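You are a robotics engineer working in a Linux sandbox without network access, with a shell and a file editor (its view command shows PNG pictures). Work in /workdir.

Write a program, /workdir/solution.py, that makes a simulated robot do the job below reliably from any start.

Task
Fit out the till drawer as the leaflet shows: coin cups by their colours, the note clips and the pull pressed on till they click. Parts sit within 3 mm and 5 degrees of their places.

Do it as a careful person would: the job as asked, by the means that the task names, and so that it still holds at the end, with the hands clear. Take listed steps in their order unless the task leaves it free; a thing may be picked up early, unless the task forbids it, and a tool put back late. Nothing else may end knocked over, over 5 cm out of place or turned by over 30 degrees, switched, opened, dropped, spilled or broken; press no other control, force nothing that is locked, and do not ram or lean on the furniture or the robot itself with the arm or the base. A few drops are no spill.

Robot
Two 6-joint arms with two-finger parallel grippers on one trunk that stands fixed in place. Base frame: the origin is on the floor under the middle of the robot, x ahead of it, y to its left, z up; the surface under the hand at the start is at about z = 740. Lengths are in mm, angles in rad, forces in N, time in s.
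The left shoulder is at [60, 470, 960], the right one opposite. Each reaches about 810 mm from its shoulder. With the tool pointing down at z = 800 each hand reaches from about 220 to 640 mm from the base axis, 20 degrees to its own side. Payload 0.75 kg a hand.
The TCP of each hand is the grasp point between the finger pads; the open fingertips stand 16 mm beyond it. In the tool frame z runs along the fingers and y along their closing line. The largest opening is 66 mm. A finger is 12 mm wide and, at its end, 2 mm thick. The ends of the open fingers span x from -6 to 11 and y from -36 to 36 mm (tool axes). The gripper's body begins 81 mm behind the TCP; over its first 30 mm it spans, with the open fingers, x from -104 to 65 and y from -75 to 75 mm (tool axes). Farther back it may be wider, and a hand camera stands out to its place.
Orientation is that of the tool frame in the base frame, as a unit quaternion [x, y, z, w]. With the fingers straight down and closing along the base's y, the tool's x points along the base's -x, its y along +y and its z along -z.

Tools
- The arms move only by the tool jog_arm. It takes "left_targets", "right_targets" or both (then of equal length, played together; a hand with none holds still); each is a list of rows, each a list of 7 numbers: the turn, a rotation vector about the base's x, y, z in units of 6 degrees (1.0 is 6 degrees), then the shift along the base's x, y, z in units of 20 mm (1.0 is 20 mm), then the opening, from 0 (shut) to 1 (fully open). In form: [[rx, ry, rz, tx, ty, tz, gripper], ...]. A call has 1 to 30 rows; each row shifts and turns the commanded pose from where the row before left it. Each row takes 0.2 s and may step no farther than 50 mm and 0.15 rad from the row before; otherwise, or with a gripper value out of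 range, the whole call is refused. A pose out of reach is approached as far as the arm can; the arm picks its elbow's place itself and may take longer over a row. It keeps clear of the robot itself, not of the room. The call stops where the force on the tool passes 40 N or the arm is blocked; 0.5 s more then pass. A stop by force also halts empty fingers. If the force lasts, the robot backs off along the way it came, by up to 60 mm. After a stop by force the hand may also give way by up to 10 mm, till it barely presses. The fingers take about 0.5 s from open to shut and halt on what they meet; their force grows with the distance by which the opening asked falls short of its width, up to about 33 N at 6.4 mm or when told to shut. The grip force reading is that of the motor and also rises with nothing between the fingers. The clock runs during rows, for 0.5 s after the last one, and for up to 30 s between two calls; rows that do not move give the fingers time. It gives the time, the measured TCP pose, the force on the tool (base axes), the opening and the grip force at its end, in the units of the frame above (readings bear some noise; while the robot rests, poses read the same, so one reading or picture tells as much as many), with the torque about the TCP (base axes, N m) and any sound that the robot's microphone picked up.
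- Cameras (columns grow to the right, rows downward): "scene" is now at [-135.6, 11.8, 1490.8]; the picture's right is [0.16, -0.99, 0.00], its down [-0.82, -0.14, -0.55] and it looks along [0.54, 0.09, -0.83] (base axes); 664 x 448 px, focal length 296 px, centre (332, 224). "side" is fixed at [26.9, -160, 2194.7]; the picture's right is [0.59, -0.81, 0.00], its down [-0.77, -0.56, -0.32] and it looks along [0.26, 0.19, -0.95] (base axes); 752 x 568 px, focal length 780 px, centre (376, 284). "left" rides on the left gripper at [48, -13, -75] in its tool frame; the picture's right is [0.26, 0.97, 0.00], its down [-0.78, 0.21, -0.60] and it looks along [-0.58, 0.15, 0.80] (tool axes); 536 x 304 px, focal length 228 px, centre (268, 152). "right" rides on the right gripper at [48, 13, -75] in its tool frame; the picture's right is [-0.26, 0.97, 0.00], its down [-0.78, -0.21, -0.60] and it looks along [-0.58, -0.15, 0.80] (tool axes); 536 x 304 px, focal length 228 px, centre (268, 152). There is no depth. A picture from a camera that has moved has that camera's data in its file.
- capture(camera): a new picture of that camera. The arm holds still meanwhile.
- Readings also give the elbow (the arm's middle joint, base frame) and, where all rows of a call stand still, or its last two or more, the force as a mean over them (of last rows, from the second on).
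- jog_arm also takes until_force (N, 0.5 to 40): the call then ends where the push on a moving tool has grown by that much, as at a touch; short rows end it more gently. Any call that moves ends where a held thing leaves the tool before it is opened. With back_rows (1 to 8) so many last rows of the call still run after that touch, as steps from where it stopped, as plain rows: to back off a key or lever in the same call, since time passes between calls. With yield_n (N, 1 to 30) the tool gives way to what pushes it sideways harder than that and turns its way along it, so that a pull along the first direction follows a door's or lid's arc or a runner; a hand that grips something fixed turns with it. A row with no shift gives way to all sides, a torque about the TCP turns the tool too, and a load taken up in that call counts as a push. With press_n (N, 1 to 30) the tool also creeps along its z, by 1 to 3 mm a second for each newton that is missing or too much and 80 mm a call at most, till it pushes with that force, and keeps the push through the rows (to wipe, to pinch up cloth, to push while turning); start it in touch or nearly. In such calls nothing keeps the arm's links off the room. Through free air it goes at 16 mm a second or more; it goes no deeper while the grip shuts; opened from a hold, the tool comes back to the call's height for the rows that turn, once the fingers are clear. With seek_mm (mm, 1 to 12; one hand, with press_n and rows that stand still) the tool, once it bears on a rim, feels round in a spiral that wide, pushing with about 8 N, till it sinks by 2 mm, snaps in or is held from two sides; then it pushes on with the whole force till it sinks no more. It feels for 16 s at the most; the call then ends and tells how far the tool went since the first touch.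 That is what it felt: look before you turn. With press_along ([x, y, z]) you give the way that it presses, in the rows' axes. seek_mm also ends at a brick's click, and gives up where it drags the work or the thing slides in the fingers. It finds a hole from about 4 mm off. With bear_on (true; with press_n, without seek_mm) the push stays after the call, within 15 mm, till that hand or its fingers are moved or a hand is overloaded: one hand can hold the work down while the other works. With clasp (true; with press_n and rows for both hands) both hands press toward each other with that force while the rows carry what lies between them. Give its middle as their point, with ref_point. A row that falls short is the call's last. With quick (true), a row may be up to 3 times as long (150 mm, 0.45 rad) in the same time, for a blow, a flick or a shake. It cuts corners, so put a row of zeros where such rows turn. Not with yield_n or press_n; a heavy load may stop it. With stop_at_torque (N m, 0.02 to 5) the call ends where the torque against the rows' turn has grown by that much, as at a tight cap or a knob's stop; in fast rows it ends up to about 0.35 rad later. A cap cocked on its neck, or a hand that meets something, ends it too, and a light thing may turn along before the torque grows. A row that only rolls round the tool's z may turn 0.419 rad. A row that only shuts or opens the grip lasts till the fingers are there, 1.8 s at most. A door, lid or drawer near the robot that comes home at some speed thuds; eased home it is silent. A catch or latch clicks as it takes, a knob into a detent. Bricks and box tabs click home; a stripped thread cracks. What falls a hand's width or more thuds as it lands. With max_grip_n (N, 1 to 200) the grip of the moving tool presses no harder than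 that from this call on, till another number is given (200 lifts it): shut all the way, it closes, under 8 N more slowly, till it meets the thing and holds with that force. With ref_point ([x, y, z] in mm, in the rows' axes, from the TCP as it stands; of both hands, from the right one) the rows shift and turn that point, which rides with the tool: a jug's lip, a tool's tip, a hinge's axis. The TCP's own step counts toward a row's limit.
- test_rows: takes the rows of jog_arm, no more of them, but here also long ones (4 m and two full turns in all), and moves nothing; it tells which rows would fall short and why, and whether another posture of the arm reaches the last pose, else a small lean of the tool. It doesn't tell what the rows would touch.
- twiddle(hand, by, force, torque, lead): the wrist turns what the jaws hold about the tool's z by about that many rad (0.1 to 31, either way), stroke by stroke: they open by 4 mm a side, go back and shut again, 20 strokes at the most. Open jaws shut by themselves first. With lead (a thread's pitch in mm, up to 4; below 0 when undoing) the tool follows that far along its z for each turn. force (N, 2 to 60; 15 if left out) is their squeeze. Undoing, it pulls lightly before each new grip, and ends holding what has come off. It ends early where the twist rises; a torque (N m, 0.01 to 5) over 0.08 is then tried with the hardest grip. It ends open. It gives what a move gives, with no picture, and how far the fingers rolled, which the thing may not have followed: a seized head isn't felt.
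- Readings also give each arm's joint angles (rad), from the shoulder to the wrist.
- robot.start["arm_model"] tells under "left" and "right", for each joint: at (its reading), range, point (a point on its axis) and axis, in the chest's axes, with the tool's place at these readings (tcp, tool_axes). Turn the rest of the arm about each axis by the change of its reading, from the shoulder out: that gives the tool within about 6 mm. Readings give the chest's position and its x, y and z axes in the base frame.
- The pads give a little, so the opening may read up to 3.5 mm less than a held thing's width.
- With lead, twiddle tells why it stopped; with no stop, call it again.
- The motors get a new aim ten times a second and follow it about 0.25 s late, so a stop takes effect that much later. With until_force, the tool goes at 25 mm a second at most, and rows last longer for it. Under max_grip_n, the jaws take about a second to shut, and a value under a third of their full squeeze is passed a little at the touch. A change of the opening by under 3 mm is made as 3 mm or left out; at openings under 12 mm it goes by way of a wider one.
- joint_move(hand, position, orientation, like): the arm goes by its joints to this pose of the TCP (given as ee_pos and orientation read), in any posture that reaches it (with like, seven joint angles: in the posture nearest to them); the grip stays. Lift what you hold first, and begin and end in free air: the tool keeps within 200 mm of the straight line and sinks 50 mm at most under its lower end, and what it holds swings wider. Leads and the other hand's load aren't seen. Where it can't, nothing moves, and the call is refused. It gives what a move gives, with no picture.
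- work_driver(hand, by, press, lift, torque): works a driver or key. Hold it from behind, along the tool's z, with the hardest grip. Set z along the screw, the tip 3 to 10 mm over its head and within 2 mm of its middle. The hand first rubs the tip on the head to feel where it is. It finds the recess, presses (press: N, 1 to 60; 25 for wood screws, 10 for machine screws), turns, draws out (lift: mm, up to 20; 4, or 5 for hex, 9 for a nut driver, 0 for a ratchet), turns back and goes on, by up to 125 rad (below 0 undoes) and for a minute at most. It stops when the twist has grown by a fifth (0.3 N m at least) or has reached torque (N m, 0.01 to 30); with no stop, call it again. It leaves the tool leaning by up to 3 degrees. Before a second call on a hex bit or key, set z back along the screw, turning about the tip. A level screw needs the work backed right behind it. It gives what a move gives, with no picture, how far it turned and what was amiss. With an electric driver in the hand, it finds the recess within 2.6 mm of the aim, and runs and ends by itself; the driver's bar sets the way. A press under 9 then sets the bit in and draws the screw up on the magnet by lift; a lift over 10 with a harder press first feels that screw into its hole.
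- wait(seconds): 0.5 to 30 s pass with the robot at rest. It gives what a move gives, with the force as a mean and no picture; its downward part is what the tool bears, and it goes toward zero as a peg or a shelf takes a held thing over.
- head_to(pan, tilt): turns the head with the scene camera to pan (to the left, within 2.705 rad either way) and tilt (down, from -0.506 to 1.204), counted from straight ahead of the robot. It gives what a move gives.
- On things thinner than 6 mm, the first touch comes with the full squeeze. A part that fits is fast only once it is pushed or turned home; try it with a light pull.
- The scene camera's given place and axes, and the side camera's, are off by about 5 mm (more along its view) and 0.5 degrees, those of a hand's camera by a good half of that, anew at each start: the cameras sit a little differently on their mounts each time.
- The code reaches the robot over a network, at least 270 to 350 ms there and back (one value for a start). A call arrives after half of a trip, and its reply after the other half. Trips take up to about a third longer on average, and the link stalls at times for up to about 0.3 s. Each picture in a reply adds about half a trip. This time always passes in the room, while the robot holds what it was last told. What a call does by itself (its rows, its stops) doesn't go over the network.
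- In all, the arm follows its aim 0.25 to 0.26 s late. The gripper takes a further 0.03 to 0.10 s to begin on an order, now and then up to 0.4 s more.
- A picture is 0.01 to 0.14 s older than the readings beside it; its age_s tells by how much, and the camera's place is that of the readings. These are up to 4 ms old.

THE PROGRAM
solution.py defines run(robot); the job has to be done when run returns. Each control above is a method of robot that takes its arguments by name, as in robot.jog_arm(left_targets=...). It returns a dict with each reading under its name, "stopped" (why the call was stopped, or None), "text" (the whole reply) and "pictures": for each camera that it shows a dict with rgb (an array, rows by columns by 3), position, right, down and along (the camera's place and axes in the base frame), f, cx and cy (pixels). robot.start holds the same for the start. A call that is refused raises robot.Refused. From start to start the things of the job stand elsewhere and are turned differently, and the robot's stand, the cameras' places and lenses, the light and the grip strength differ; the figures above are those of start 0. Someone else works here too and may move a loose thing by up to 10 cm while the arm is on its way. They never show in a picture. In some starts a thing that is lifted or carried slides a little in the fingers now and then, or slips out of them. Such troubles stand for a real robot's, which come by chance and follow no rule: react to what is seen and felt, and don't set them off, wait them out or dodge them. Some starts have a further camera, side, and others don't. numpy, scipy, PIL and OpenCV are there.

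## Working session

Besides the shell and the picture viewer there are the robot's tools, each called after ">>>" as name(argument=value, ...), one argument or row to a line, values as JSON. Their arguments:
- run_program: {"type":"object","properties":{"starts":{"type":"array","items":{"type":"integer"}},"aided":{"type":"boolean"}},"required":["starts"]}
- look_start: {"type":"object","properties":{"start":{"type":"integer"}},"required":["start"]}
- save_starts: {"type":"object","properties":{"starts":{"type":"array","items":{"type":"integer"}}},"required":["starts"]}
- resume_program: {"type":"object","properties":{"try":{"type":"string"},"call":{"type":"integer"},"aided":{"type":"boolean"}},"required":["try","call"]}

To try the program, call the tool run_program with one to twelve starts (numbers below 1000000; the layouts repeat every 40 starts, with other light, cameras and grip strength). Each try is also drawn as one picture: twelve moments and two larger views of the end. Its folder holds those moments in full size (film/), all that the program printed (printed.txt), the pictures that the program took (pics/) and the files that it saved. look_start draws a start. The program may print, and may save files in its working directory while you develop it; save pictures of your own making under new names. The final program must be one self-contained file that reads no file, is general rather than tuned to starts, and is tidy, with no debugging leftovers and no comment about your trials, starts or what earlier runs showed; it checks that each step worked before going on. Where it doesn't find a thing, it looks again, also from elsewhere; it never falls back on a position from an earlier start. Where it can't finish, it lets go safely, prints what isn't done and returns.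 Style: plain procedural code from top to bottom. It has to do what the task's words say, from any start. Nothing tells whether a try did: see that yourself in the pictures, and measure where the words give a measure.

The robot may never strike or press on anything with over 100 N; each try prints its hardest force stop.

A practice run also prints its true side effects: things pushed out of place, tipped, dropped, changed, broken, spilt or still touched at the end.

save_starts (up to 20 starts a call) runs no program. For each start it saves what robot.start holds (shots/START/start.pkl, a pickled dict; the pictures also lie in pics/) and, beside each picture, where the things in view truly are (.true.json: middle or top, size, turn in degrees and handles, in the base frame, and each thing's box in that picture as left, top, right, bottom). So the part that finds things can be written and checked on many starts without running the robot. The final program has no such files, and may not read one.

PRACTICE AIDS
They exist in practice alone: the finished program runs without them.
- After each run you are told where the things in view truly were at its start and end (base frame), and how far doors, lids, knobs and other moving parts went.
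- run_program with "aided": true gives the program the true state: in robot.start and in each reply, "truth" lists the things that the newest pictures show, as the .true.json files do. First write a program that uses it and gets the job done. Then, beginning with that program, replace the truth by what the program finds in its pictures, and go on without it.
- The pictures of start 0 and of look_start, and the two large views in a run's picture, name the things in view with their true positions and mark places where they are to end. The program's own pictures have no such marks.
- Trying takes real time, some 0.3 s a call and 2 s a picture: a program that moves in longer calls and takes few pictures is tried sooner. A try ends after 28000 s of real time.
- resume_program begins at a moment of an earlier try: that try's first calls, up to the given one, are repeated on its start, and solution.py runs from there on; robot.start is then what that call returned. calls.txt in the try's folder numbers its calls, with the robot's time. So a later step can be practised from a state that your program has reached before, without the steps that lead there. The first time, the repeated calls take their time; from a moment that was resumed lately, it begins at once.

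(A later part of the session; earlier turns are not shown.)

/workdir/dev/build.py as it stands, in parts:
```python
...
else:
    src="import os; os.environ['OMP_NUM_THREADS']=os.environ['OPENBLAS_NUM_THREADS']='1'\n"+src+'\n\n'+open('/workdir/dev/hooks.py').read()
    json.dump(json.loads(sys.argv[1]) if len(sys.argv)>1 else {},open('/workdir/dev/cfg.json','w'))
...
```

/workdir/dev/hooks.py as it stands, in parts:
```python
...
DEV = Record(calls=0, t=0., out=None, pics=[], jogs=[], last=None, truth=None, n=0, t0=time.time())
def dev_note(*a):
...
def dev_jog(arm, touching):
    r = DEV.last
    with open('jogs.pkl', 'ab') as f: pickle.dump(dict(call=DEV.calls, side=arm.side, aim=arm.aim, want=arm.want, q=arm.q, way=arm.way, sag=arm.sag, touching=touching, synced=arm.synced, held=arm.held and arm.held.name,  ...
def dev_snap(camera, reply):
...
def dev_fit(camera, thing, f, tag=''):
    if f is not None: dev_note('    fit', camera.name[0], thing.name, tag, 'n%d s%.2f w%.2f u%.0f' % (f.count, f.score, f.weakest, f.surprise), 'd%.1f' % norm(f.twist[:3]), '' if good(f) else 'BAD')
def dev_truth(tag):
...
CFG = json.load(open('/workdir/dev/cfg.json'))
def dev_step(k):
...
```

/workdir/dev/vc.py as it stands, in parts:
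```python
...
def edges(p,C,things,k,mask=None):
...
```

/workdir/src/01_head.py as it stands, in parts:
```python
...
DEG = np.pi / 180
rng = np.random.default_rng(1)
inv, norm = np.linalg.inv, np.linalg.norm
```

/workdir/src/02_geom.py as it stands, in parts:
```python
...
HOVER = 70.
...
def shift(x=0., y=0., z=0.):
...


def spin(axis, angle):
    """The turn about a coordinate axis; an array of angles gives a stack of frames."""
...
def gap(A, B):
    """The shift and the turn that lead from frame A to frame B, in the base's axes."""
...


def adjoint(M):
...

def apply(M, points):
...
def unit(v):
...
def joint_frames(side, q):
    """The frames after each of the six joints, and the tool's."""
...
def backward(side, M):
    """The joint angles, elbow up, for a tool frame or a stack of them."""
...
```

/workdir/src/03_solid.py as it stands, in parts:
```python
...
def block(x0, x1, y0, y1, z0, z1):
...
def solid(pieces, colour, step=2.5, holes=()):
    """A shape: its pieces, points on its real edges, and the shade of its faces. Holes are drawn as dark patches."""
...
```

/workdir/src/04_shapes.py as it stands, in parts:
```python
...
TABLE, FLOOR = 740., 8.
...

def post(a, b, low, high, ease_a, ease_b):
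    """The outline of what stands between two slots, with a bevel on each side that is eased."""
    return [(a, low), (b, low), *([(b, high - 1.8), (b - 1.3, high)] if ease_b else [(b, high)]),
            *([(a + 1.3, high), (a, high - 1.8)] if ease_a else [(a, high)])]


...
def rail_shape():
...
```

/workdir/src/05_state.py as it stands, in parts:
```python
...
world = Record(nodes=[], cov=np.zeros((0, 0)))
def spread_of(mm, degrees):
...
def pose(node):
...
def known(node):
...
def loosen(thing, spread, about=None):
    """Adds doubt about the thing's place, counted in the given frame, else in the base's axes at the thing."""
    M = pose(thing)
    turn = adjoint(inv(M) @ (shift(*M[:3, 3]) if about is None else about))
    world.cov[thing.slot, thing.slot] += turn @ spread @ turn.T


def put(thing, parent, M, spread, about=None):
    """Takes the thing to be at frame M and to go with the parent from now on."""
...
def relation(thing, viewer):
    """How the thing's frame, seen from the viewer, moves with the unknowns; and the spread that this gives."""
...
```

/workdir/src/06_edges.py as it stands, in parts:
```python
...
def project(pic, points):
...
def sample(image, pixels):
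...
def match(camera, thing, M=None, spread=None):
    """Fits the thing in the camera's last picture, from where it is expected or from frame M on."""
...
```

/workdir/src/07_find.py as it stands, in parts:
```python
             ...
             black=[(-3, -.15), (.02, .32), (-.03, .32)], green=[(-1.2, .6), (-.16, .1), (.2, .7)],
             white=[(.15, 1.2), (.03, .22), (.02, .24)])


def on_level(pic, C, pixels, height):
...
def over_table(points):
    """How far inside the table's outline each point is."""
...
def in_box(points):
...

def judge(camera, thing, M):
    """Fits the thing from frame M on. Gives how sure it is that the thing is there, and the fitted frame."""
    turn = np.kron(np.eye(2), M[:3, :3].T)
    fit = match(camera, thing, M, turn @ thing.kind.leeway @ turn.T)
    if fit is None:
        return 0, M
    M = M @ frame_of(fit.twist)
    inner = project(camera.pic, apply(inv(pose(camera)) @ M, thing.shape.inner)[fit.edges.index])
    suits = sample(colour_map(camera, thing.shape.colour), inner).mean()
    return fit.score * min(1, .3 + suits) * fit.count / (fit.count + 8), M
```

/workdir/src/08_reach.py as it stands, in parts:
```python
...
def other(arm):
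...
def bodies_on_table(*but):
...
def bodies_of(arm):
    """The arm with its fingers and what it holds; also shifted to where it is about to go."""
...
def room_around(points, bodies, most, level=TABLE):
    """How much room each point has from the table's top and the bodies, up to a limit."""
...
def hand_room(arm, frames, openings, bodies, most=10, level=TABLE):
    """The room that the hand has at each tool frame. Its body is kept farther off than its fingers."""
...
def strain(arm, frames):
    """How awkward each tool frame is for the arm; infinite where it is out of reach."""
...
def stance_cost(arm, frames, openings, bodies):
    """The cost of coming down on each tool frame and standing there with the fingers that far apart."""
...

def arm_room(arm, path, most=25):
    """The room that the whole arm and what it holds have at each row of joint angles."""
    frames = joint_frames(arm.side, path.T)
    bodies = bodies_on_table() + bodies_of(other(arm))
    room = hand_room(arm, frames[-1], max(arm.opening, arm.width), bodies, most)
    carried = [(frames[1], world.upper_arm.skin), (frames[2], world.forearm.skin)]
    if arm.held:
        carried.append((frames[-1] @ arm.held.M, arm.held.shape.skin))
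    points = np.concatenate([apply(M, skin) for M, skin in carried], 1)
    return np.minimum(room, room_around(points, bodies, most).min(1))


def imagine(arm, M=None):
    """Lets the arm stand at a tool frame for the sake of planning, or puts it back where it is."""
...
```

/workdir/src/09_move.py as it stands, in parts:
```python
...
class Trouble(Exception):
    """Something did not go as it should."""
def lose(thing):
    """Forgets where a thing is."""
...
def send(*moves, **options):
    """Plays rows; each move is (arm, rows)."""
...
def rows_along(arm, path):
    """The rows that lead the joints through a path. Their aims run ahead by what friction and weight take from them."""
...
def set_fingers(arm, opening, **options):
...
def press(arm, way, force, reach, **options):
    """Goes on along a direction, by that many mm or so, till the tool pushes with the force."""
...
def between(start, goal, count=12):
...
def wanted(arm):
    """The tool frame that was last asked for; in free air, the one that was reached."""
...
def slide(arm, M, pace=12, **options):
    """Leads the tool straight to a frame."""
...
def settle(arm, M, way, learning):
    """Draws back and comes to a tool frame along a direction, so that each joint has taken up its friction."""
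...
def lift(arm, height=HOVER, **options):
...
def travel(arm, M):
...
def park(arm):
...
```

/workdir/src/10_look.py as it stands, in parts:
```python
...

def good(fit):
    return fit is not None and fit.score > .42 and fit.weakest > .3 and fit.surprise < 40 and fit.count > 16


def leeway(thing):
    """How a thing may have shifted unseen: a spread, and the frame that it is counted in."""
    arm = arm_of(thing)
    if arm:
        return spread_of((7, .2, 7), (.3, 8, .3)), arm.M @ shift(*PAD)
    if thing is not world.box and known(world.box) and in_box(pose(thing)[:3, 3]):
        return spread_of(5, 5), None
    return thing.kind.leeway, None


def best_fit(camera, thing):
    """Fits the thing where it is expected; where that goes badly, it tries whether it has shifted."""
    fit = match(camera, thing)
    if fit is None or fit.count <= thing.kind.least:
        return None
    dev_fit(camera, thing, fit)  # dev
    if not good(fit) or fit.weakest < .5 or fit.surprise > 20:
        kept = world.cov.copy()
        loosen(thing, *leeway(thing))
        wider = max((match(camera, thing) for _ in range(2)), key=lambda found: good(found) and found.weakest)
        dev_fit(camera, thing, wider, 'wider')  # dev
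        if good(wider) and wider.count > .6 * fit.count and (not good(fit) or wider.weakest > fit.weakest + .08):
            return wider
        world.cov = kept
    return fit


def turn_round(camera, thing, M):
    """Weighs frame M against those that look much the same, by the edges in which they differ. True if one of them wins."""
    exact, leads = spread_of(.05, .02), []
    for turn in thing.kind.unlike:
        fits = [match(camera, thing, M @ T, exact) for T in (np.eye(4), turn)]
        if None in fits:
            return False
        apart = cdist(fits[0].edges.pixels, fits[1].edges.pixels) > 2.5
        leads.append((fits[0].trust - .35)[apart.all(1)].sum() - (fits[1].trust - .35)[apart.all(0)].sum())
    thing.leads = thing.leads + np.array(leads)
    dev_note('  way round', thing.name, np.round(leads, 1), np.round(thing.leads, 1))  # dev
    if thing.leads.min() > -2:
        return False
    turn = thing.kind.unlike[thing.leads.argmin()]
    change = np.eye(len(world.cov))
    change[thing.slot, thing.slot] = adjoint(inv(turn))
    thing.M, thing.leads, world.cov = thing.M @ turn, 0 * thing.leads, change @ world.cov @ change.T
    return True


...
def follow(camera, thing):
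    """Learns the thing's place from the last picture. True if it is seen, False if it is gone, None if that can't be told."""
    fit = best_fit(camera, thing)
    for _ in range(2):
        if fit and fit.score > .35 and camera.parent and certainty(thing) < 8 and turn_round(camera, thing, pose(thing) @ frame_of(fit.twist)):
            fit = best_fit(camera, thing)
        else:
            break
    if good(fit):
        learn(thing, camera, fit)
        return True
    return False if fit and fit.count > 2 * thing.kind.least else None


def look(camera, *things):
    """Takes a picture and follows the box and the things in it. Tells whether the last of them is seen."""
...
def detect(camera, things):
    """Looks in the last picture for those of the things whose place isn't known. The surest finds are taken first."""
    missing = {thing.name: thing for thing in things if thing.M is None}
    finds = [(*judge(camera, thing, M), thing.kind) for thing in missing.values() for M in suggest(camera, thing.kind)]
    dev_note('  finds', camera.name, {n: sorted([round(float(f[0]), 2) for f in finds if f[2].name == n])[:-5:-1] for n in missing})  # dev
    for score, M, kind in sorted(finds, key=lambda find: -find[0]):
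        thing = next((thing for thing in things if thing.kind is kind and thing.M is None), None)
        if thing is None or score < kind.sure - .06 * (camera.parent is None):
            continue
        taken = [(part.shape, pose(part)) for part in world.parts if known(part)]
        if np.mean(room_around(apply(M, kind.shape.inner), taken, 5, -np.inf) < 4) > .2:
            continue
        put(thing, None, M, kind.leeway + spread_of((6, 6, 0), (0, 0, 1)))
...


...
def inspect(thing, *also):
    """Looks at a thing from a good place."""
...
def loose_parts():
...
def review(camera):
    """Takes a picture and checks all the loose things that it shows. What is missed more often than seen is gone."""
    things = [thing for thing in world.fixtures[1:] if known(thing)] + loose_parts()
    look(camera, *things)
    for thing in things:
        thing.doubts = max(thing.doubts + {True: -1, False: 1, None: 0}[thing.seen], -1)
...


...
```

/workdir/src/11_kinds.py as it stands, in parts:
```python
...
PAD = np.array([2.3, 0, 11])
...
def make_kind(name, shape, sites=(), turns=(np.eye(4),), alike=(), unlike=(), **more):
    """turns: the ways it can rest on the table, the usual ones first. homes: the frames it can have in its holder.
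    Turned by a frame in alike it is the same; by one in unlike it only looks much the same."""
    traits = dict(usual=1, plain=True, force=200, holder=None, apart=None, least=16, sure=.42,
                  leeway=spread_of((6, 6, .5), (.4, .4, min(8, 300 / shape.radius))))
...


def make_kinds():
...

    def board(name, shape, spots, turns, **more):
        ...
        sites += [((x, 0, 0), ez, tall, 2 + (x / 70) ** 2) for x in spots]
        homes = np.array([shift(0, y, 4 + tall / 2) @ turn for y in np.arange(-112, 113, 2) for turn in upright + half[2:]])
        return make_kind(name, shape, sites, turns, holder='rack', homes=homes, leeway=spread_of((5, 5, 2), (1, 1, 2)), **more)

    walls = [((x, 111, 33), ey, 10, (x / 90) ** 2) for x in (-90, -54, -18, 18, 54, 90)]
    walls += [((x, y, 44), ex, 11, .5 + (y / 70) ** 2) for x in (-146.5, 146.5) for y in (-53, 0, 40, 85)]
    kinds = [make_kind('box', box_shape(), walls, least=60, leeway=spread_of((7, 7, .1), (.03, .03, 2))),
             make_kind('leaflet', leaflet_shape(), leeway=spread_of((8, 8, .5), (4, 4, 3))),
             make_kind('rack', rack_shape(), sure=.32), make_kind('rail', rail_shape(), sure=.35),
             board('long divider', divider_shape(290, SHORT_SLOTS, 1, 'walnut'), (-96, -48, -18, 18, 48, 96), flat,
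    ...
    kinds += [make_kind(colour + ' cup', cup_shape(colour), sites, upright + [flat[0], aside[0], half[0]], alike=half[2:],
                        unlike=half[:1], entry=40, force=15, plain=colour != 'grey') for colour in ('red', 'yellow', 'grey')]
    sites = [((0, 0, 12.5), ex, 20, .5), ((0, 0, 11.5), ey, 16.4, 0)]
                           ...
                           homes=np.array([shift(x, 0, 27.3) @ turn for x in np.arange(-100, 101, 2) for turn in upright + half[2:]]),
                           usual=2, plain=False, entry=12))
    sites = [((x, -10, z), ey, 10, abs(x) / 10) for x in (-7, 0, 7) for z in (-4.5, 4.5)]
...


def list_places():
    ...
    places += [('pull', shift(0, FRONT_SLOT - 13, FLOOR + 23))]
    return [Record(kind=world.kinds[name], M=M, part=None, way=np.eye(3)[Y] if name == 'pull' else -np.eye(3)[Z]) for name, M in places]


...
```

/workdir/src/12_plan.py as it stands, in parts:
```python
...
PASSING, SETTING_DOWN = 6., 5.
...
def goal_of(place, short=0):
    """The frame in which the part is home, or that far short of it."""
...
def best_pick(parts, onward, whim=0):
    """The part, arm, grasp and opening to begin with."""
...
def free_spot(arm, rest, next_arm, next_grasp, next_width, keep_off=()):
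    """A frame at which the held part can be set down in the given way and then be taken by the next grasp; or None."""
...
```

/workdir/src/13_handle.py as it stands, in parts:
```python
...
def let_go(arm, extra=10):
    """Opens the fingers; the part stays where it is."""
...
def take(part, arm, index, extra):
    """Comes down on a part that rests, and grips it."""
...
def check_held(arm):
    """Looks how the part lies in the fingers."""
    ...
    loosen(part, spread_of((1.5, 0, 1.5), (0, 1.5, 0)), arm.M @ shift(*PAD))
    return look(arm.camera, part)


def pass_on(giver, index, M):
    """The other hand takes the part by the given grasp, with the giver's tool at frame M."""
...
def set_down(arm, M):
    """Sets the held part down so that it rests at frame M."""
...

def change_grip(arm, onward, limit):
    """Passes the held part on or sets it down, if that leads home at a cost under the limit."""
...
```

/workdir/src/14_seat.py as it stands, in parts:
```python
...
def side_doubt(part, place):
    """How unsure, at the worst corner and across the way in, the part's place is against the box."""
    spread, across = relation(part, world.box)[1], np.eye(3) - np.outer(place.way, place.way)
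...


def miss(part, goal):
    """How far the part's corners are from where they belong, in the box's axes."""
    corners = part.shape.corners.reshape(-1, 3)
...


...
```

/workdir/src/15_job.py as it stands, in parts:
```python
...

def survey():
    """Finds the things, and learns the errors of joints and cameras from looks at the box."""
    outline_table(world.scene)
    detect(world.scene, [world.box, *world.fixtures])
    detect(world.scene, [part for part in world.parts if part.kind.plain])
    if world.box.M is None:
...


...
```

```bash
cd /workdir; python3 - <<'EOF'
def sub(f,a,b,n=1):
    s=open(f).read(); assert a in s,(f,a); open(f,'w').write(s.replace(a,b,n))
f='src/07_find.py'
sub(f,'''             white=[(.15, 1.2), (.03, .22), (.02, .24)])
''','''             white=[(.15, 1.2), (.03, .22), (.02, .24)])
WOOD_TOPS = dict(birch=(.65, .18, .23), walnut=(.02, .3, .27), oak=(.4, .33, .44))
''')
s=open(f).read(); a=s.index('def judge')
s=s[:a]+'''def other_wood(camera, shape, M, index):
    """Whether the upper face, next to the given edge points of a wooden shape at frame M, looks like another wood."""
    rise = shape.outward[index] @ M[Z, :3]
    upper = index[rise > .4]
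    if shape.colour not in WOOD_TOPS or len(upper) < 6:
        return False
    points = shape.points[upper] - 2.8 * unit(shape.outward[upper] - np.outer(rise[rise > .4], M[Z, :3]))
    tone = np.median(sample(camera.pic.maps['tone'], project(camera.pic, apply(inv(pose(camera)) @ M, points))), 0)
    return shape.colour != min(WOOD_TOPS, key=lambda wood: norm((tone - WOOD_TOPS[wood]) * [1, 3, 3]))


'''+s[a:]
s=s.replace('''    return fit.score * min(1, .3 + suits) * fit.count / (fit.count + 8), M''','''    suits -= .5 * (thing is not world.box and other_wood(camera, thing.shape, M, fit.edges.index))
    return (fit.score + .5 * (fit.weakest - fit.score + .05)) * min(1, .3 + suits) * fit.count / (fit.count + 8), M''')
open(f,'w').write(s)
f='src/11_kinds.py'
sub(f,"np.arange(-112, 113, 2)","np.arange(-170, 171, 2)")
sub(f,"sure=.32), make_kind('rail', rail_shape(), sure=.35)","sure=.22), make_kind('rail', rail_shape(), sure=.35)")
sub(f,"least=16, sure=.42,","least=16, sure=.42, fair=.38, push=12,")
sub(f,"walls, least=60,","walls, least=60, fair=.47,")
sub(f,"entry=40, force=15,","entry=40, force=15, push=6,")
sub(f,"plain=False, entry=12))","plain=False, entry=10.5, push=28))")
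sub(f,'''    walls = [((x, 111, 33), ey, 10, (x / 90) ** 2) for x in (-90, -54, -18, 18, 54, 90)]
    walls += [((x, y, 44), ex, 11, .5 + (y / 70) ** 2) for x in (-146.5, 146.5) for y in (-53, 0, 40, 85)]''',
'''    walls = [((x, 111, 34), ey, 10, 0) for x in (-130, -88, -56, -16, 16, 56, 88, 130)] + [((0, 111, 40), ey, 10, 1)]
    walls += [((x, y, 44), ex, 11, 0) for x in (-146.5, 146.5) for y in (-91, -53, -5, 40, 85)]''')
f='src/10_look.py'
s=open(f).read(); a=s.index('def good'); b=s.index('def leeway'); c=s.index('def best_fit'); d=s.index('def turn_round')
s=s[:a]+'''def quality(fit):
    return 0 if fit is None or fit.count <= 16 or fit.surprise > 40 else (fit.score + fit.weakest) / 2


'''+s[b:c]+'''def best_fit(camera, thing):
    """Fits the thing where it is expected. Where that goes badly it looks wider, and then whether the thing has shifted."""
    fit = match(camera, thing)
    if fit is None or fit.count <= thing.kind.least:
        return None
    dev_fit(camera, thing, fit)  # dev

    def bettered(spread):
        again = max((match(camera, thing, spread=spread) for _ in range(2)), key=quality)
        dev_fit(camera, thing, again, 'again')  # dev
        return again if quality(again) > max(quality(fit) + .06, thing.kind.fair) and again.count > .6 * fit.count else None

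    if quality(fit) < .58:
        fit = bettered(3 * relation(thing, camera)[1]) or fit
    if quality(fit) < .56 or fit.surprise > 20:
        kept = world.cov.copy()
        loosen(thing, *leeway(thing))
        shifted = bettered(None)
        if shifted:
            return shifted
        world.cov = kept
    return fit


'''+s[d:]
s=s.replace("    if good(fit):\n        learn","    if quality(fit) > thing.kind.fair:\n        learn")
s=s.replace('''        taken = [(part.shape, pose(part)) for part in world.parts if known(part)]
''','''        taken = [(t.shape, pose(t)) for t in world.fixtures + world.parts if known(t) and t.name != kind.holder]
''')
s=s.replace('''    things = [thing for thing in world.fixtures[1:] if known(thing)] + loose_parts()
    look(camera, *things)
    for thing in things:''','''    things = loose_parts()
    look(camera, *filter(known, world.fixtures[1:]), *things)
    for thing in things:''').replace("checks all the loose things that","checks all the loose parts that")
s=s.replace('''if np.mean(room_around(apply(M, kind.shape.inner), taken, 5, -np.inf) < 4) > .2:''','''if np.mean(room_around(apply(M, kind.shape.inner), taken, 5, -np.inf) < 4) > (.2 if kind.grasps else .5):''')
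open(f,'w').write(s)
sub('dev/hooks.py',"'' if good(f) else 'BAD'","'' if quality(f) > thing.kind.fair else 'BAD'")
f='src/13_handle.py'
sub(f,'''def change_grip''','''def change_grip''')
EOF
cat > src/14_box.py <<'EOF'
# ---------------------------------------------------------------- sliding the box within reach

def see_box(camera, *things):
    """Like look, for a picture that must show the box."""
    loosen(world.box, spread_of((.3, .3, 0), (0, 0, .06)))
    seen = look(camera, *things)
    if world.box.seen is False and look(world.scene, world.box) is False:
        lose(world.box)
        raise Trouble('the box is not where it was')
    return seen


def placing_frames(place):
    """The tool frames, counted from the box, that have room at a place when the earlier parts are in."""
    kind, firm = place.kind, place.kind.grasps.costs < 2
    frames = np.vstack([shift(*-2.5 * place.way) @ place.M @ turn @ kind.grasps.frames[firm] for turn in kind.alike])
    widths, down = np.tile(kind.grasps.widths[firm], len(kind.alike)), frames[:, Z, Z] < -.45
    bodies = [(world.box.shape, np.eye(4))] + [(earlier.kind.shape, earlier.M) for earlier in world.places[:place.number]]
    frames = frames[down][hand_room(world.arms[0], frames[down], widths[down] + 4, bodies, 3, 0) > .5]
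    return frames[rng.permutation(len(frames))[:60]]


def reach_costs(spots, place):
    """How awkward a place is for the arms, with the box at each of the frames."""
    frames = spots[:, None] @ placing_frames(place)
    sides = [np.sign(pose(part)[Y, 3]) for part in loose_parts() if part.kind is place.kind and abs(pose(part)[Y, 3]) > 170]
    return np.min([np.maximum(strain(arm, frames), strain(arm, shift(z=HOVER) @ frames) - 1).min(1, initial=40)
                   + PASSING * np.mean(np.array(sides or [0]) == -arm.side) for arm in world.arms], 0)


def box_paths(goals):
    return np.array([between(pose(world.box), goal, 6) for goal in goals])


def best_spot(places):
    """The frame to which the box is best slid for the places, with the parts that are in the way; or None."""
    start, count = pose(world.box), 3000
    goals = start @ spin(Z, rng.uniform(-.4, .4, count))
    goals[:, :2, 3] += rng.normal(size=(count, 2)) * rng.uniform(20, 170, (count, 1))
    rim = np.vstack([np.linspace(a, b, 14) for a, b in zip(RIM, np.roll(RIM, 1, 0))])
    goals = goals[(over_table(apply(goals, RIM)) > 15).all(1) & (norm(goals[:, :2, 3] - [400, 0], axis=1) < 200)][:500]
    goals = np.concatenate([[start], goals])
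    swept = apply(box_paths(goals), rim).reshape(len(goals), -1, 3)
    costs = norm(goals[:, :3, 3] - start[:3, 3], axis=1) / 100 + 6 * (np.arange(len(goals)) > 0)
    blocked = []
    for thing in [fixture for fixture in world.fixtures if known(fixture)] + loose_parts():
        M, flat = pose(thing), []
        outline = ConvexHull(apply(M, thing.shape.corners.reshape(-1, 3))[:, :2]).equations
        room = (swept[..., :2] @ outline[:, :2].T + outline[:, 2]).max(2).min(1)
        blocks = (room < min(room[0] - 2, 14)) & ~in_box(M[:3, 3])
        costs += np.where(blocks, np.inf if thing.kind.grasps is None or thing.shape.radius > 100 else 7, 0)
        blocked.append((thing, blocks))
    able = np.flatnonzero(costs < np.inf)
    costs[able] += sum(reach_costs(goals[able], place) * (3 if place is places[0] else 1) for place in places)
    best = costs.argmin()
    dev_note('box cost', costs[0], costs[best], goals[best][:2, 3], gap(start, goals[best])[5] / DEG, [t.name for t, b in blocked if b[best]])  # dev
    return (goals[best], [thing for thing, blocks in blocked if blocks[best]]) if best else None


def grip_box(arm, index):
    grasp, width = world.box.kind.grasps.frames[index], world.box.kind.grasps.widths[index]
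    arm.opening = 66.
    travel(arm, shift(z=HOVER) @ pose(world.box) @ grasp)
    see_box(arm.camera)
    arm.opening = width + 14
    slide(arm, shift(z=25) @ pose(world.box) @ grasp, 15)
    slide(arm, pose(world.box) @ grasp, 7)
    set_fingers(arm, 0, max_grip_n=200)
    dev_note('box grip', arm.name, width, arm.width)  # dev
    if not width - 5.5 < arm.width < width + 2.5:
        raise Trouble('the fingers did not close on the box as they should')


def release_box(arms):
    for arm in arms:
        arm.opening = arm.width + 16
    send(*map(standing, arms))
    for arm in arms:
        lift(arm)


def box_grips(goal):
    """Which hands take the box by which grasps, to slide it to a frame: both, if they can."""
    grasps, (left, right) = world.box.kind.grasps, world.arms
    frames = pose(world.box) @ grasps.frames
    costs = [stance_cost(arm, frames, grasps.widths + 14, bodies_on_table()) + strain(arm, goal @ grasps.frames) + grasps.costs
             for arm in world.arms]
    span = cdist(frames[:, :3, 3], frames[:, :3, 3])
    pairs = np.where(span > 170, costs[0][:, None] + costs[1] - span / 60, np.inf)
    for i, j in zip(*np.unravel_index(np.argsort(pairs, None)[:min(40, (pairs < np.inf).sum())], pairs.shape)):
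        imagine(left, frames[i])
        left.sweep = [(0, 0, HOVER)]
        room = arm_room(right, backward(right.side, np.array([frames[j], shift(z=HOVER) @ frames[j]])), 20, bodies_of(left))
        imagine(left)
        left.sweep = ()
        if room.min() > 15:
            return [(left, i), (right, j)]
    side, index = np.unravel_index(np.argmin(costs), np.shape(costs))
    if costs[side][index] == np.inf:
        raise Trouble('the box cannot be gripped')
    return [(world.arms[side], index)]


def slide_box(goal):
    grips = box_grips(goal)
    arms = [arm for arm, _ in grips]
    for arm in world.arms:
        park(arm)
    for arm, index in grips:
        grip_box(arm, index)
    start = pose(world.box)
    path = between(start, goal, 4 + int(np.abs(apply(goal, RIM) - apply(start, RIM)).max() / 12))[1:]
    holds = [inv(start) @ wanted(arm) for arm in arms]
    try:
        send(*[(arm, rows_along(arm, backward(arm.side, path @ hold))) for arm, hold in zip(arms, holds)])
    finally:
        moved = np.mean([gap(start, arm.M @ inv(hold)) for arm, hold in zip(arms, holds)], 0)
        put(world.box, None, shift(*moved[:2]) @ start @ spin(Z, moved[5]), world.box.kind.leeway)
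        release_box(arms)
    see_box(arms[-1].camera)
    dev_note('slid', gap(pose(world.box), goal) * [1, 1, 1, 57, 57, 57])  # dev


def move_aside(part, keep_off):
    """Sets a part down elsewhere, the same way up."""
    for _ in range(4):
        _, arm, index, extra = best_pick([part], np.zeros((2, len(part.kind.grasps.costs))))
        rest = shift(*-pose(part)[:2, 3], -TABLE) @ pose(part)
        if take(part, arm, index, extra):
            lift(arm)
            M = free_spot(arm, rest, arm, part.kind.grasps.frames[index], part.width, keep_off)
            if M is None:
                raise Trouble('no free spot for the %s' % part.name)
            return set_down(arm, M)


def bring_box(places):
    """Slides the box to where the arms reach the places well, if that is worth it."""
    for _ in range(5):
        spot = best_spot(places)
        if spot is None:
            return
        goal, parts = spot
        room = solid([block(-175, 175, -140, 140, 0, 60)], 'birch', 40)
        for part in parts:
            move_aside(part, [(room, M) for M in box_paths([goal])[0]])
        slide_box(goal)
EOF
git -C /workdir status >/dev/null 2>&1; mv src/15_job.py src/16_job.py; rm src/14_seat.py
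cat > src/15_seat.py <<'EOF'
# ---------------------------------------------------------------- seating a part

def side_doubt(part, place):
    """How unsure, at the worst corner and across the way in, the part's place is against the box."""
    spread, across = relation(part, world.box)[1], np.eye(3) - np.outer(place.way, place.way)
    across = across @ place.M[:3, :3]
    corners = [part.shape.low, part.shape.high]
    return max(np.linalg.eigvalsh(J @ spread @ J.T)[-1] for J in (across @ adjoint(shift(*-c))[:3] for c in corners)) ** .5


def miss(part, goal):
    """How far the part's corners are from where they belong, in the box's axes."""
    corners = part.shape.corners.reshape(-1, 3)
    return (apply(pose(part), corners) - apply(goal, corners)) @ pose(world.box)[:3, :3]


def watch(arm):
    """Looks at the held part with its own hand's camera, and with the other hand's if that has come to watch."""
    see_box(arm.camera, arm.held)
    if not other(arm).parked:
        look(other(arm).camera, arm.held)


def seat(arm, place, turn):
    part, entry = arm.held, place.kind.entry
    way, across = pose(world.box)[:3, :3] @ place.way, 1 - np.abs(place.way)

    def tool(short):
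        return goal_of(place, short) @ turn @ inv(part.M)

    def height():
        return -(miss(part, goal_of(place) @ turn) @ place.way).min()

    park(other(arm))
    travel(arm, shift(z=max(HOVER + (entry + 14) * place.way[Z], 15)) @ tool(entry + 14))
    check_held(arm)
    for attempt in range(5):
        slide(arm, tool(entry + 12), 8)
        watch(arm)
        for n in range(3):
            dev_note('doubt', side_doubt(part, place))  # dev
            if side_doubt(part, place) < .65 and part.seen and world.box.seen and (n or not attempt):
                break
            arm.sweep = [way * (entry + 12), way * -30]
            try:
                inspect(part)
            finally:
                arm.sweep = ()
        for n in range(7):
            settle(arm, tool(entry + 3), way, .7 if n else 1)
            watch(arm) if n < 2 else look(arm.camera)
            off = miss(part, goal_of(place, entry + 3) @ turn)
            dev_note('aim', off.min(0), off.max(0))  # dev
            if np.abs(off * across).max() < .55 + .08 * n:
                break
        dev_truth('before')  # dev
        press(arm, way, place.kind.push, entry + 3)
        dev_note('pressed', height(), DEV.last[arm.name + '_wrist_force'], DEV.last['text'][:0])  # dev
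        if height() > 2:
            press(arm, way, place.kind.push, 60, seek_mm=4)
            dev_note('sought', height(), DEV.last[arm.name + '_wrist_force'])  # dev
        loosen(part, spread_of((1, 0, 1), (0, 2, 0)), arm.M @ shift(*PAD))
        loosen(world.box, spread_of((1, 1, 0), (0, 0, .3)))
        watch(arm)
        dev_note('height', height())  # dev
        if height() < 2:
            break
        slide(arm, shift(*-way * (entry + 25 - .5 * height())) @ arm.M, 8)
    else:
        raise Trouble('the %s does not go in' % part.name)
    let_go(arm, 5)
    lift(arm, 12)
    lift(arm, HOVER - 12)
    set_fingers(arm, 66)
    look(arm.camera, part)
    off = miss(part, goal_of(place) @ turn)
    dev_note('RESULT', part.name, part.seen, off.min(0), off.max(0))  # dev
    dev_truth('after')  # dev
    put(part, world.box, pose(part), spread_of(.5, .3))
    place.part = part
EOF
python3 - <<'EOF'
def sub(f,a,b,n=1):
    s=open(f).read(); assert a in s,(f,a); open(f,'w').write(s.replace(a,b,n))
sub('/workdir/src/08_reach.py','''def arm_room(arm, path, most=25):
    """The room that the whole arm and what it holds have at each row of joint angles."""
    frames = joint_frames(arm.side, path.T)
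    bodies = bodies_on_table() + bodies_of(other(arm))''','''def arm_room(arm, path, most=25, bodies=None):
    """The room that the whole arm and what it holds have at each row of joint angles."""
    frames = joint_frames(arm.side, path.T)
    bodies = bodies or bodies_on_table() + bodies_of(other(arm))''')
sub('/workdir/src/04_shapes.py','''

def post(''','''RIM = np.array([(-152., -116, 0), (152, -116, 0), (152, 116, 0), (-152, 116, 0)])


def post(''')
sub('/workdir/src/11_kinds.py','''    return [Record(kind=world.kinds[name], M=M, part=None, way=np.eye(3)[Y] if name == 'pull' else -np.eye(3)[Z]) for name, M in places]''',
'''    return [Record(number=k, kind=world.kinds[name], M=M, part=None, way=np.eye(3)[Y] if name == 'pull' else -np.eye(3)[Z])
            for k, (name, M) in enumerate(places)]''')
sub('/workdir/src/14_box.py',"M, flat = pose(thing), []","M = pose(thing)")
sub('/workdir/src/13_handle.py',"    return look(arm.camera, part)\n\n\ndef pass_on","    return see_box(arm.camera, part)\n\n\ndef pass_on")
sub('/workdir/src/16_job.py','''        survey()
''','''        survey()
        dev_step(0)  # dev
    if not any(place.part for place in world.places) and not CFG.get('nobox'):  # dev
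        bring_box(world.places)
''')
EOF
python3 dev/build.py '{"steps":[0,1,2,3,4,5]}'
```

```text
1927 lines
```

>>> run_program(
  starts=[41,40],
  aided=true,
)

```text
start 41: the program crashed; ended at 214 s after 113 calls; force stops 0; side effects: till cross1 is still touched; picture: runs/016_start41/film.png
truly, at the start (base frame, mm): till drawer box middle [406.0, 37.0, 767.0], turned -88.0 degrees; long divider middle [387.0, -195.0, 757.0], turned 1.0 degrees; long divider middle [387.0, -233.0, 757.0], turned 1.0 degrees; short divider middle [388.0, -271.0, 757.0], turned 1.0 degrees; short divider middle [388.0, -309.0, 757.0], turned 1.0 degrees; short divider middle [388.0, -347.0, 757.0], turned 1.0 degrees; oak front middle [386.0, -152.0, 767.0], turned -179.0 degrees; coin cup middle [356.0, 401.0, 760.0], turned -90.0 degrees; coin cup middle [313.0, 547.0, 760.0], turned -91.0 degrees; coin cup middle [317.0, 236.0, 760.0], turned -119.0 degrees; coin cup middle [250.0, 338.0, 760.0], turned -85.0 degrees; coin cup middle [451.0, 401.0, 760.0], turned 163.0 degrees; coin cup middle [287.0, 444.0, 760.0], turned -100.0 degrees; coin cup middle [238.0, 277.0, 760.0], turned 67.0 degrees; coin cup middle [327.0, 315.0, 760.0], turned -153.0 degrees; brass pull middle [248.0, 71.0, 748.0], turned -97.0 degrees
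truly, at the end (base frame, mm): till drawer box middle [408.0, 35.0, 805.0], turned -88.0 degrees; long divider middle [383.0, 34.0, 803.0], turned 92.0 degrees; long divider middle [329.0, 34.0, 828.0], turned 91.0 degrees; short divider middle [388.0, -271.0, 757.0], turned 1.0 degrees; short divider middle [388.0, -309.0, 757.0], turned 1.0 degrees; short divider middle [388.0, -347.0, 757.0], turned 1.0 degrees; oak front middle [386.0, -152.0, 767.0], turned -179.0 degrees; coin cup middle [356.0, 401.0, 760.0], turned -90.0 degrees; coin cup middle [313.0, 547.0, 760.0], turned -91.0 degrees; coin cup middle [317.0, 236.0, 760.0], turned -119.0 degrees; coin cup middle [250.0, 338.0, 760.0], turned -85.0 degrees; coin cup middle [451.0, 401.0, 760.0], turned 163.0 degrees; coin cup middle [287.0, 444.0, 760.0], turned -100.0 degrees; coin cup middle [238.0, 277.0, 760.0], turned 67.0 degrees; coin cup middle [327.0, 315.0, 760.0], turned -153.0 degrees; brass pull middle [248.0, 71.0, 748.0], turned -97.0 degrees
SURVEY t=78 b 2 d 2 d 1 d? 2 d? 2 d? 1 f? 2 c 1 c 1 c 1 c 1 c 1 c 1 c 1 c 2 p 4 unknown: []
long divider: the box is not where it was
Traceback (most recent call last):
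  File "solution.py", line 1858, in run
    fit(place)
    ~~~^^^^^^^
  File "solution.py", line 1823, in fit
    onward = onward_costs(place)
  File "solution.py", line 1347, in onward_costs
    costs[:, firm] = [placing_costs(arm, place, grasps.frames[firm], grasps.widths[firm]).min(0) for arm in world.arms]
                      ~~~~~~~~~~~~~^^^^^^^^^^^^^^^^^^^^^^^^^^^^^^^^^^^^^^^^^^^^^^^^^^^^^^
  File "solution.py", line 1336, in placing_costs
    goal, bodies = goal_of(place, 2.5 * place.way[Y]), bodies_on_table(*but)
                   ~~~~~~~^^^^^^^^^^^^^^^^^^^^^^^^^^^
  File "solution.py", line 1331, in goal_of
    return pose(world.box) @ shift(*-short * place.way) @ place.M
           ~~~~^^^^^^^^^^^
  File "solution.py", line 335, in pose
    return np.eye(4) if node is None else pose(node.parent) @ node.M
                                          ~~~~~~~~~~~~~~~~~~^~~~~~~~
ValueError: matmul: Input operand 1 does not have enough dimensions (has 0, gufunc core with signature (n?,k),(k,m?)->(n?,m?) requires 1)

start 40: the program crashed; ended at 3273 s after 1616 calls; force stops 1, the hardest at 44 N; side effects: till along2 is still touched; picture: runs/016_start40/film.png
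truly, at the start (base frame, mm): till drawer box middle [541.0, -10.0, 767.0], turned -89.0 degrees; long divider middle [445.0, -248.0, 757.0], turned -5.0 degrees; long divider middle [441.0, -286.0, 757.0], turned -5.0 degrees; short divider middle [438.0, -324.0, 757.0], turned -5.0 degrees; short divider middle [434.0, -362.0, 757.0], turned -5.0 degrees; short divider middle [431.0, -399.0, 757.0], turned -5.0 degrees; oak front middle [449.0, -205.0, 767.0], turned 175.0 degrees; coin cup middle [412.0, 365.0, 760.0], turned -59.0 degrees; coin cup middle [412.0, 497.0, 760.0], turned 122.0 degrees; coin cup middle [333.0, 151.0, 760.0], turned -86.0 degrees; coin cup middle [351.0, 301.0, 760.0], turned -64.0 degrees; coin cup middle [493.0, 420.0, 760.0], turned -150.0 degrees; coin cup middle [331.0, 374.0, 760.0], turned 58.0 degrees; coin cup middle [360.0, 232.0, 760.0], turned -104.0 degrees; coin cup middle [452.0, 216.0, 760.0], turned -107.0 degrees; brass pull middle [346.0, 54.0, 748.0], turned -91.0 degrees
truly, at the end (base frame, mm): till drawer box middle [460.0, 6.0, 767.0], turned -110.0 degrees; long divider middle [436.0, 15.0, 761.0], turned 70.0 degrees; long divider middle [384.0, 34.0, 761.0], turned 70.0 degrees; short divider middle [438.0, -324.0, 757.0], turned -5.0 degrees; short divider middle [434.0, -362.0, 757.0], turned -5.0 degrees; short divider middle [364.0, -6.0, 849.0], turned -56.0 degrees; oak front middle [449.0, -206.0, 767.0], turned 175.0 degrees; coin cup middle [412.0, 365.0, 760.0], turned -59.0 degrees; coin cup middle [412.0, 497.0, 760.0], turned 122.0 degrees; coin cup middle [413.0, 288.0, 760.0], turned -46.0 degrees; coin cup middle [351.0, 301.0, 760.0], turned -64.0 degrees; coin cup middle [493.0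, 420.0, 760.0], turned -150.0 degrees; coin cup middle [331.0, 374.0, 760.0], turned 58.0 degrees; coin cup middle [360.0, 232.0, 760.0], turned -104.0 degrees; coin cup middle [452.0, 216.0, 760.0], turned -107.0 degrees; brass pull middle [497.0, 308.0, 748.0], turned -29.0 degrees
SURVEY t=116 b 4 d 5 d 5 d? 4 d? 5 d? 4 f 5 c 3 c 2 c 3 c 2 c 3 c 2 c 2 c 3 p 3 unknown: []
short divider: the short divider is not where it was
short divider: the short divider does not go in
short divider: the short divider does not go in
short divider: the short divider does not go in
short divider: the fingers did not close on the short divider as they should
short divider: the short divider does not go in
short divider: the fingers did not close on the short divider as they should
short divider: the short divider does not go in
short divider: the fingers did not close on the short divider as they should
short divider: stopped in row 7 (right hand): the force on the tool passed its limit at 44 N (the readings are from after the stop); the commanded pose is now the measured one
short divider: the short divider does not go in
short divider: the short divider does not go in
short divider: the short divider does not go in
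short divider: the short divider does not go in
short divider: the fingers did not close on the short divider as they should
short divider: no way to bring the short divider to its place
short divider: no way to bring the short divider to its place
short divider: no way to bring the short divider to its place
short divider: no way to bring the short divider to its place
short divider: no way to bring the short divider to its place
short divider: no way to bring the short divider to its place
short divider: no way to bring the short divider to its place
short divider: no way to bring the short divider to its place
short divider: no way to bring the short divider to its place
Traceback (most recent call last):
  File "solution.py", line 1858, in run
    fit(place)
    ~~~^^^^^^^
  File "solution.py", line 1837, in fit
    if change_grip(arm, onward, costs.min() - 2):
       ~~~~~~~~~~~^^^^^^^^^^^^^^^^^^^^^^^^^^^^^^
  File "solution.py", line 1525, in change_grip
    taking = onward + grasps.costs
             ~~~~~~~^~~~~~~~~~~~~~
ValueError: operands could not be broadcast together with shapes (2,392) (494,)
```

```bash
cd /workdir/runs; grep -v "fit \|finds\|detect\|way round" 016_start41/trace.txt | cut -c1-200 | sed -n 3,70p
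```

```text
48 78 STEP 0 long divider cpu 10 real 91
48 78 box cost 17.42 17.42 [405.05  35.69] 0.0 []
48 78 STEP 0 long divider cpu 11 real 92
48 78 pick cost 0.43 ['long divider', 'right'] [np.int64(146), 13]
55 91   reply jog_arm None {'left_mean force': [4.68, 0.65, 0.87], 'right_mean force': [1.77, 0.53, 2.45]}
55 91 closed right long divider 6.0 5.0
56 93 direct [ inf 0.17]
60 99 doubt 1.32
62 104 doubt 0.82
64 107 doubt 0.61
67 109 aim [-0.4  -2.28 -2.4 ] [-0.24 -1.   -0.93]
70 112 aim [ 1.81 -0.96 -2.16] [2.14 0.72 0.84]
72 116 aim [-3.28  1.03  1.64] [-3.11  1.83  3.39]
74 118 aim [ 0.62 -0.63  0.01] [0.74 0.62 1.01]
74 118     truth before till drawer box [-1.1 -1.3  0. ] -88.0 0
74 118     truth before long divider [-1.  -0.8 -0.4] 91.0 1
75 124   reply jog_arm None {'left_mean force': [-3.63, 5.83, -2.74], 'right_mean force': [-1.07, -3.03, 8.26]}
75 124 pressed 2.01 [-3.2, -6.0, 11.8] 
76 142   reply jog_arm None {'left_mean force': [-3.51, 5.73, -2.72], 'right_mean force': [-0.27, -1.68, 9.7], 'the right tool went since the first touch': [1.1, 2.7, -3.4]}
76 142 sought -3.25 [-6.7, -10.6, 10.4]
78 142 height 1.71
79 145   reply jog_arm None {'left_mean force': [-3.38, 5.53, -2.59], 'right_mean force': [2.89, 3.81, 0.02]}
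82 149   reply jog_arm None {'left_mean force': [-3.47, 5.55, -2.64], 'right_mean force': [0.28, 0.12, -3.37]}
83 149 RESULT long divider True [-0.7   0.2  -0.93] [-0.57  1.41  0.21]
83 149     truth after till drawer box [-1.9 -0.3  0. ] -88.0 0
83 149     truth after long divider [-1.1 -0.7 -0.3] 92.0 0
83 149 STEP 1 long divider cpu 12 real 218
83 149 pick cost 0.3 ['long divider', 'right'] [np.int64(127), 13]
92 166   reply jog_arm None {'left_mean force': [3.85, 0.51, 1.59], 'right_mean force': [-0.82, -0.02, 2.2]}
92 166 closed right long divider 6.0 4.8
93 168 direct [3.51 0.4 ]
97 174 doubt 1.11
99 178 doubt 0.64
102 181 aim [0.35 0.65 0.1 ] [0.48 1.29 1.44]
105 184 aim [ 0.06 -0.07  0.1 ] [0.11 0.17 0.68]
105 184     truth before till drawer box [-2.  -0.1  0. ] -88.0 0
105 184     truth before long divider [-1.2 -0.4 -0.3] 92.0 0
105 184     truth before long divider [-0.8 -0.5 -0.5] 92.0 0
106 191   reply jog_arm None {'left_mean force': [-5.67, 5.09, -2.95], 'right_mean force': [-0.15, -1.76, 9.28]}
106 191 pressed 14.56 [0.1, -0.9, 13.3] 
107 208   reply jog_arm None {'left_mean force': [-5.71, 5.03, -3.03], 'right_mean force': [0.42, 0.77, 9.45], 'the right tool went since the first touch': [-0.1, 0.1, -1.7]}
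107 208 sought 16.98 [3.5, 9.4, 12.0]
109 208 height 32.01
113 213 TROUBLE the box is not where it was
```

```bash
cd /workdir/runs; grep -v "fit \|finds\|detect\|way round\|truth" 016_start40/trace.txt | cut -c1-220 | sed -n 3,100p
```

```text
43 83   gone pull
51 96   gone grey cup
63 116 STEP 0 long divider cpu 12 real 133
63 116 box cost 122.2 38.57 [403.78  28.78] -6.16 ['red cup', 'pull']
63 116 pick cost 0.02 ['red cup', 'left'] [np.int64(24), 13]
70 130   reply jog_arm None {'left_mean force': [-2.36, 2.3, 1.57], 'right_mean force': [4.24, -0.79, 0.7]}
70 130 closed left red cup 49 48.3
76 142   reply jog_arm None {'left_mean force': [-1.71, 0.9, 0.66], 'right_mean force': [4.12, -0.71, 0.74]}
77 144 pick cost 0.02 ['pull', 'left'] [np.int64(66), 13]
84 154   reply jog_arm None {'left_mean force': [-3.33, 3.91, 2.32], 'right_mean force': [4.37, -0.98, 0.41]}
84 154 closed left pull 10.0 9.2
90 166   reply jog_arm None {'left_mean force': [-4.4, 1.63, 2.49], 'right_mean force': [4.06, -0.57, 0.73]}
97 180   reply jog_arm None {'left_mean force': [1.47, -1.26, 3.27], 'right_mean force': [3.96, -0.72, 0.8]}
97 180 box grip left 11 10.5
102 189   reply jog_arm None {'left_mean force': [1.6, -0.57, 4.32], 'right_mean force': [-0.65, -1.48, 2.62]}
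102 189 box grip right 11 10.5
104 195   reply jog_arm None {'left_mean force': [0.15, -0.1, -0.38], 'right_mean force': [4.25, 4.96, -3.26]}
107 199 slid [-1.49 -1.79 -0.01  0.   -0.01 -0.39]
107 199 box cost 17.19 17.19 [405.27  30.58] 0.0 []
107 199 STEP 0 long divider cpu 17 real 244
107 199 pick cost 0.4 ['long divider', 'right'] [np.int64(146), 13]
115 215   reply jog_arm None {'left_mean force': [4.61, 0.76, 0.85], 'right_mean force': [-2.28, -1.63, 1.89]}
115 215 closed right long divider 6.0 5.1
116 217 direct [ inf 0.16]
120 224 doubt 2.04
122 229 doubt 0.74
124 232 doubt 0.64
127 234 aim [-2.9  -1.66 -0.59] [-2.59  1.76  1.8 ]
130 238 aim [-0.09 -0.32  0.02] [-0.08  0.34  0.03]
131 245   reply jog_arm None {'left_mean force': [0.58, -0.22, 2.2], 'right_mean force': [-0.91, -3.24, 8.71]}
131 245 pressed 1.91 [-3.2, -4.4, 13.4] 
133 245 height 4.67
137 251 doubt 0.5
139 254 doubt 0.55
142 257 aim [ 0.22 -1.38 -1.02] [0.36 0.66 0.11]
145 260 aim [-1.65 -0.03 -0.06] [-1.59  1.75  0.15]
147 264 aim [ 0.11 -0.2  -1.63] [ 0.12  0.32 -1.61]
148 270   reply jog_arm None {'left_mean force': [0.78, -0.95, 1.92], 'right_mean force': [-0.63, -2.88, 8.96]}
148 270 pressed 1.0 [-2.2, -5.4, 12.6] 
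150 270 height 4.2
154 276 doubt 0.46
156 280 doubt 0.43
159 283 aim [-2.06 -1.19  0.76] [-1.95  0.72  1.43]
162 287 aim [-0.76  1.32  0.16] [-0.72  1.78  0.59]
164 290 aim [ 0.77 -0.52 -1.02] [ 0.79 -0.21 -0.87]
166 293 aim [-1.17 -0.7   0.18] [-1.09  0.03  0.87]
168 296 aim [ 0.79 -0.9  -1.71] [ 0.89 -0.27 -0.78]
170 299 aim [ 0.79 -0.26  0.27] [0.83 0.9  0.49]
171 305   reply jog_arm None {'left_mean force': [-1.96, 6.56, -1.44], 'right_mean force': [-1.6, -3.57, 8.88]}
171 305 pressed 1.63 [-3.3, -6.7, 12.8] 
173 305 height 3.05
177 311 doubt 0.49
179 315 doubt 0.42
182 318 aim [-1.19 -1.4  -2.64] [-0.94  2.08 -0.94]
185 322 aim [-0.54  0.15  1.87] [-0.44  0.53  2.96]
186 328   reply jog_arm None {'left_mean force': [-0.03, -0.81, 2.24], 'right_mean force': [-0.39, -2.14, 8.54]}
186 328 pressed 1.95 [-1.2, -3.5, 13.6] 
188 328 height 4.64
192 334 doubt 0.49
194 338 doubt 0.45
197 341 aim [-3.41 -0.29 -0.89] [-3.32  1.32 -0.32]
201 345 aim [ 0.09 -0.21 -0.43] [0.25 0.7  1.12]
203 349 aim [0.34 0.29 1.08] [0.42 0.69 1.84]
204 355   reply jog_arm None {'left_mean force': [-1.04, 4.01, 0.24], 'right_mean force': [-1.18, -3.25, 8.69]}
204 355 pressed 2.27 [-2.7, -4.8, 12.7] 
205 372   reply jog_arm None {'left_mean force': [-0.94, 4.03, 0.17], 'right_mean force': [-0.32, -1.64, 9.67], 'the right tool went since the first touch': [0.4, 1.3, -2.7]}
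205 372 sought -0.82 [-3.3, -4.6, 9.4]
207 372 height 1.59
208 375   reply jog_arm None {'left_mean force': [-1.12, 4.22, 0.04], 'right_mean force': [-0.93, -2.64, 5.42]}
211 379   reply jog_arm None {'left_mean force': [-1.1, 3.74, 0.14], 'right_mean force': [1.21, 1.16, -2.87]}
212 379 RESULT long divider True [-0.79 -0.4  -1.59] [-0.59  1.03  0.22]
212 379 STEP 1 long divider cpu 24 real 586
212 379 pick cost 0.09 ['long divider', 'right'] [np.int64(127), 13]
221 397   reply jog_arm None {'left_mean force': [0.26, 0.89, 2.24], 'right_mean force': [0.28, 0.79, 4.5]}
221 397 closed right long divider 6.0 5.1
222 399 direct [1.57 0.01]
226 405 doubt 1.9
228 409 doubt 0.83
230 412 doubt 0.7
235 418 aim [ 1.96 -3.23 -3.84] [ 2.06 -2.3  -2.91]
238 422 aim [ 0.49 -0.37  1.24] [0.59 0.74 2.07]
240 425 aim [-0.43 -1.28 -1.98] [-0.33  0.41 -1.27]
242 428 aim [ 0.27 -2.2  -3.35] [ 0.39 -2.   -2.07]
244 431 aim [ 0.51  0.49 -0.13] [0.6  0.99 0.82]
246 434 aim [ 0.2 -1.3  0.1] [ 0.23 -1.04  0.33]
248 436 aim [-0.07 -0.21 -0.02] [-0.04  0.78  0.03]
249 443   reply jog_arm None {'left_mean force': [0.57, -0.64, 2.12], 'right_mean force': [0.5, -0.78, 9.22]}
249 443 pressed 0.66 [0.3, -0.5, 13.2] 
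251 443 height 1.67
252 446   reply jog_arm None {'left_mean force': [0.58, -0.51, 1.96], 'right_mean force': [-0.93, -2.93, 6.36]}
255 450   reply jog_arm None {'left_mean force': [0.77, -0.39, 2.06], 'right_mean force': [0.24, 0.85, -2.91]}
256 450 RESULT long divider True [-0.53 -0.26 -1.58] [-0.27  0.77  0.99]
256 450 STEP 2 short divider cpu 25 real 699
256 450 pick cost 6.14 ['short divider', 'right'] [np.int64(68), 13]
262 463 pick cost 6.14 ['short divider', 'right'] [np.int64(68), 13]
266 468 pick cost 6.14 ['short divider', 'right'] [np.int64(68), 13]
270 474 pick cost 6.26 ['short divider', 'right'] [np.int64(68), 13]
274 480 pick cost 6.37 ['short divider', 'right'] [np.int64(94), 13]
```

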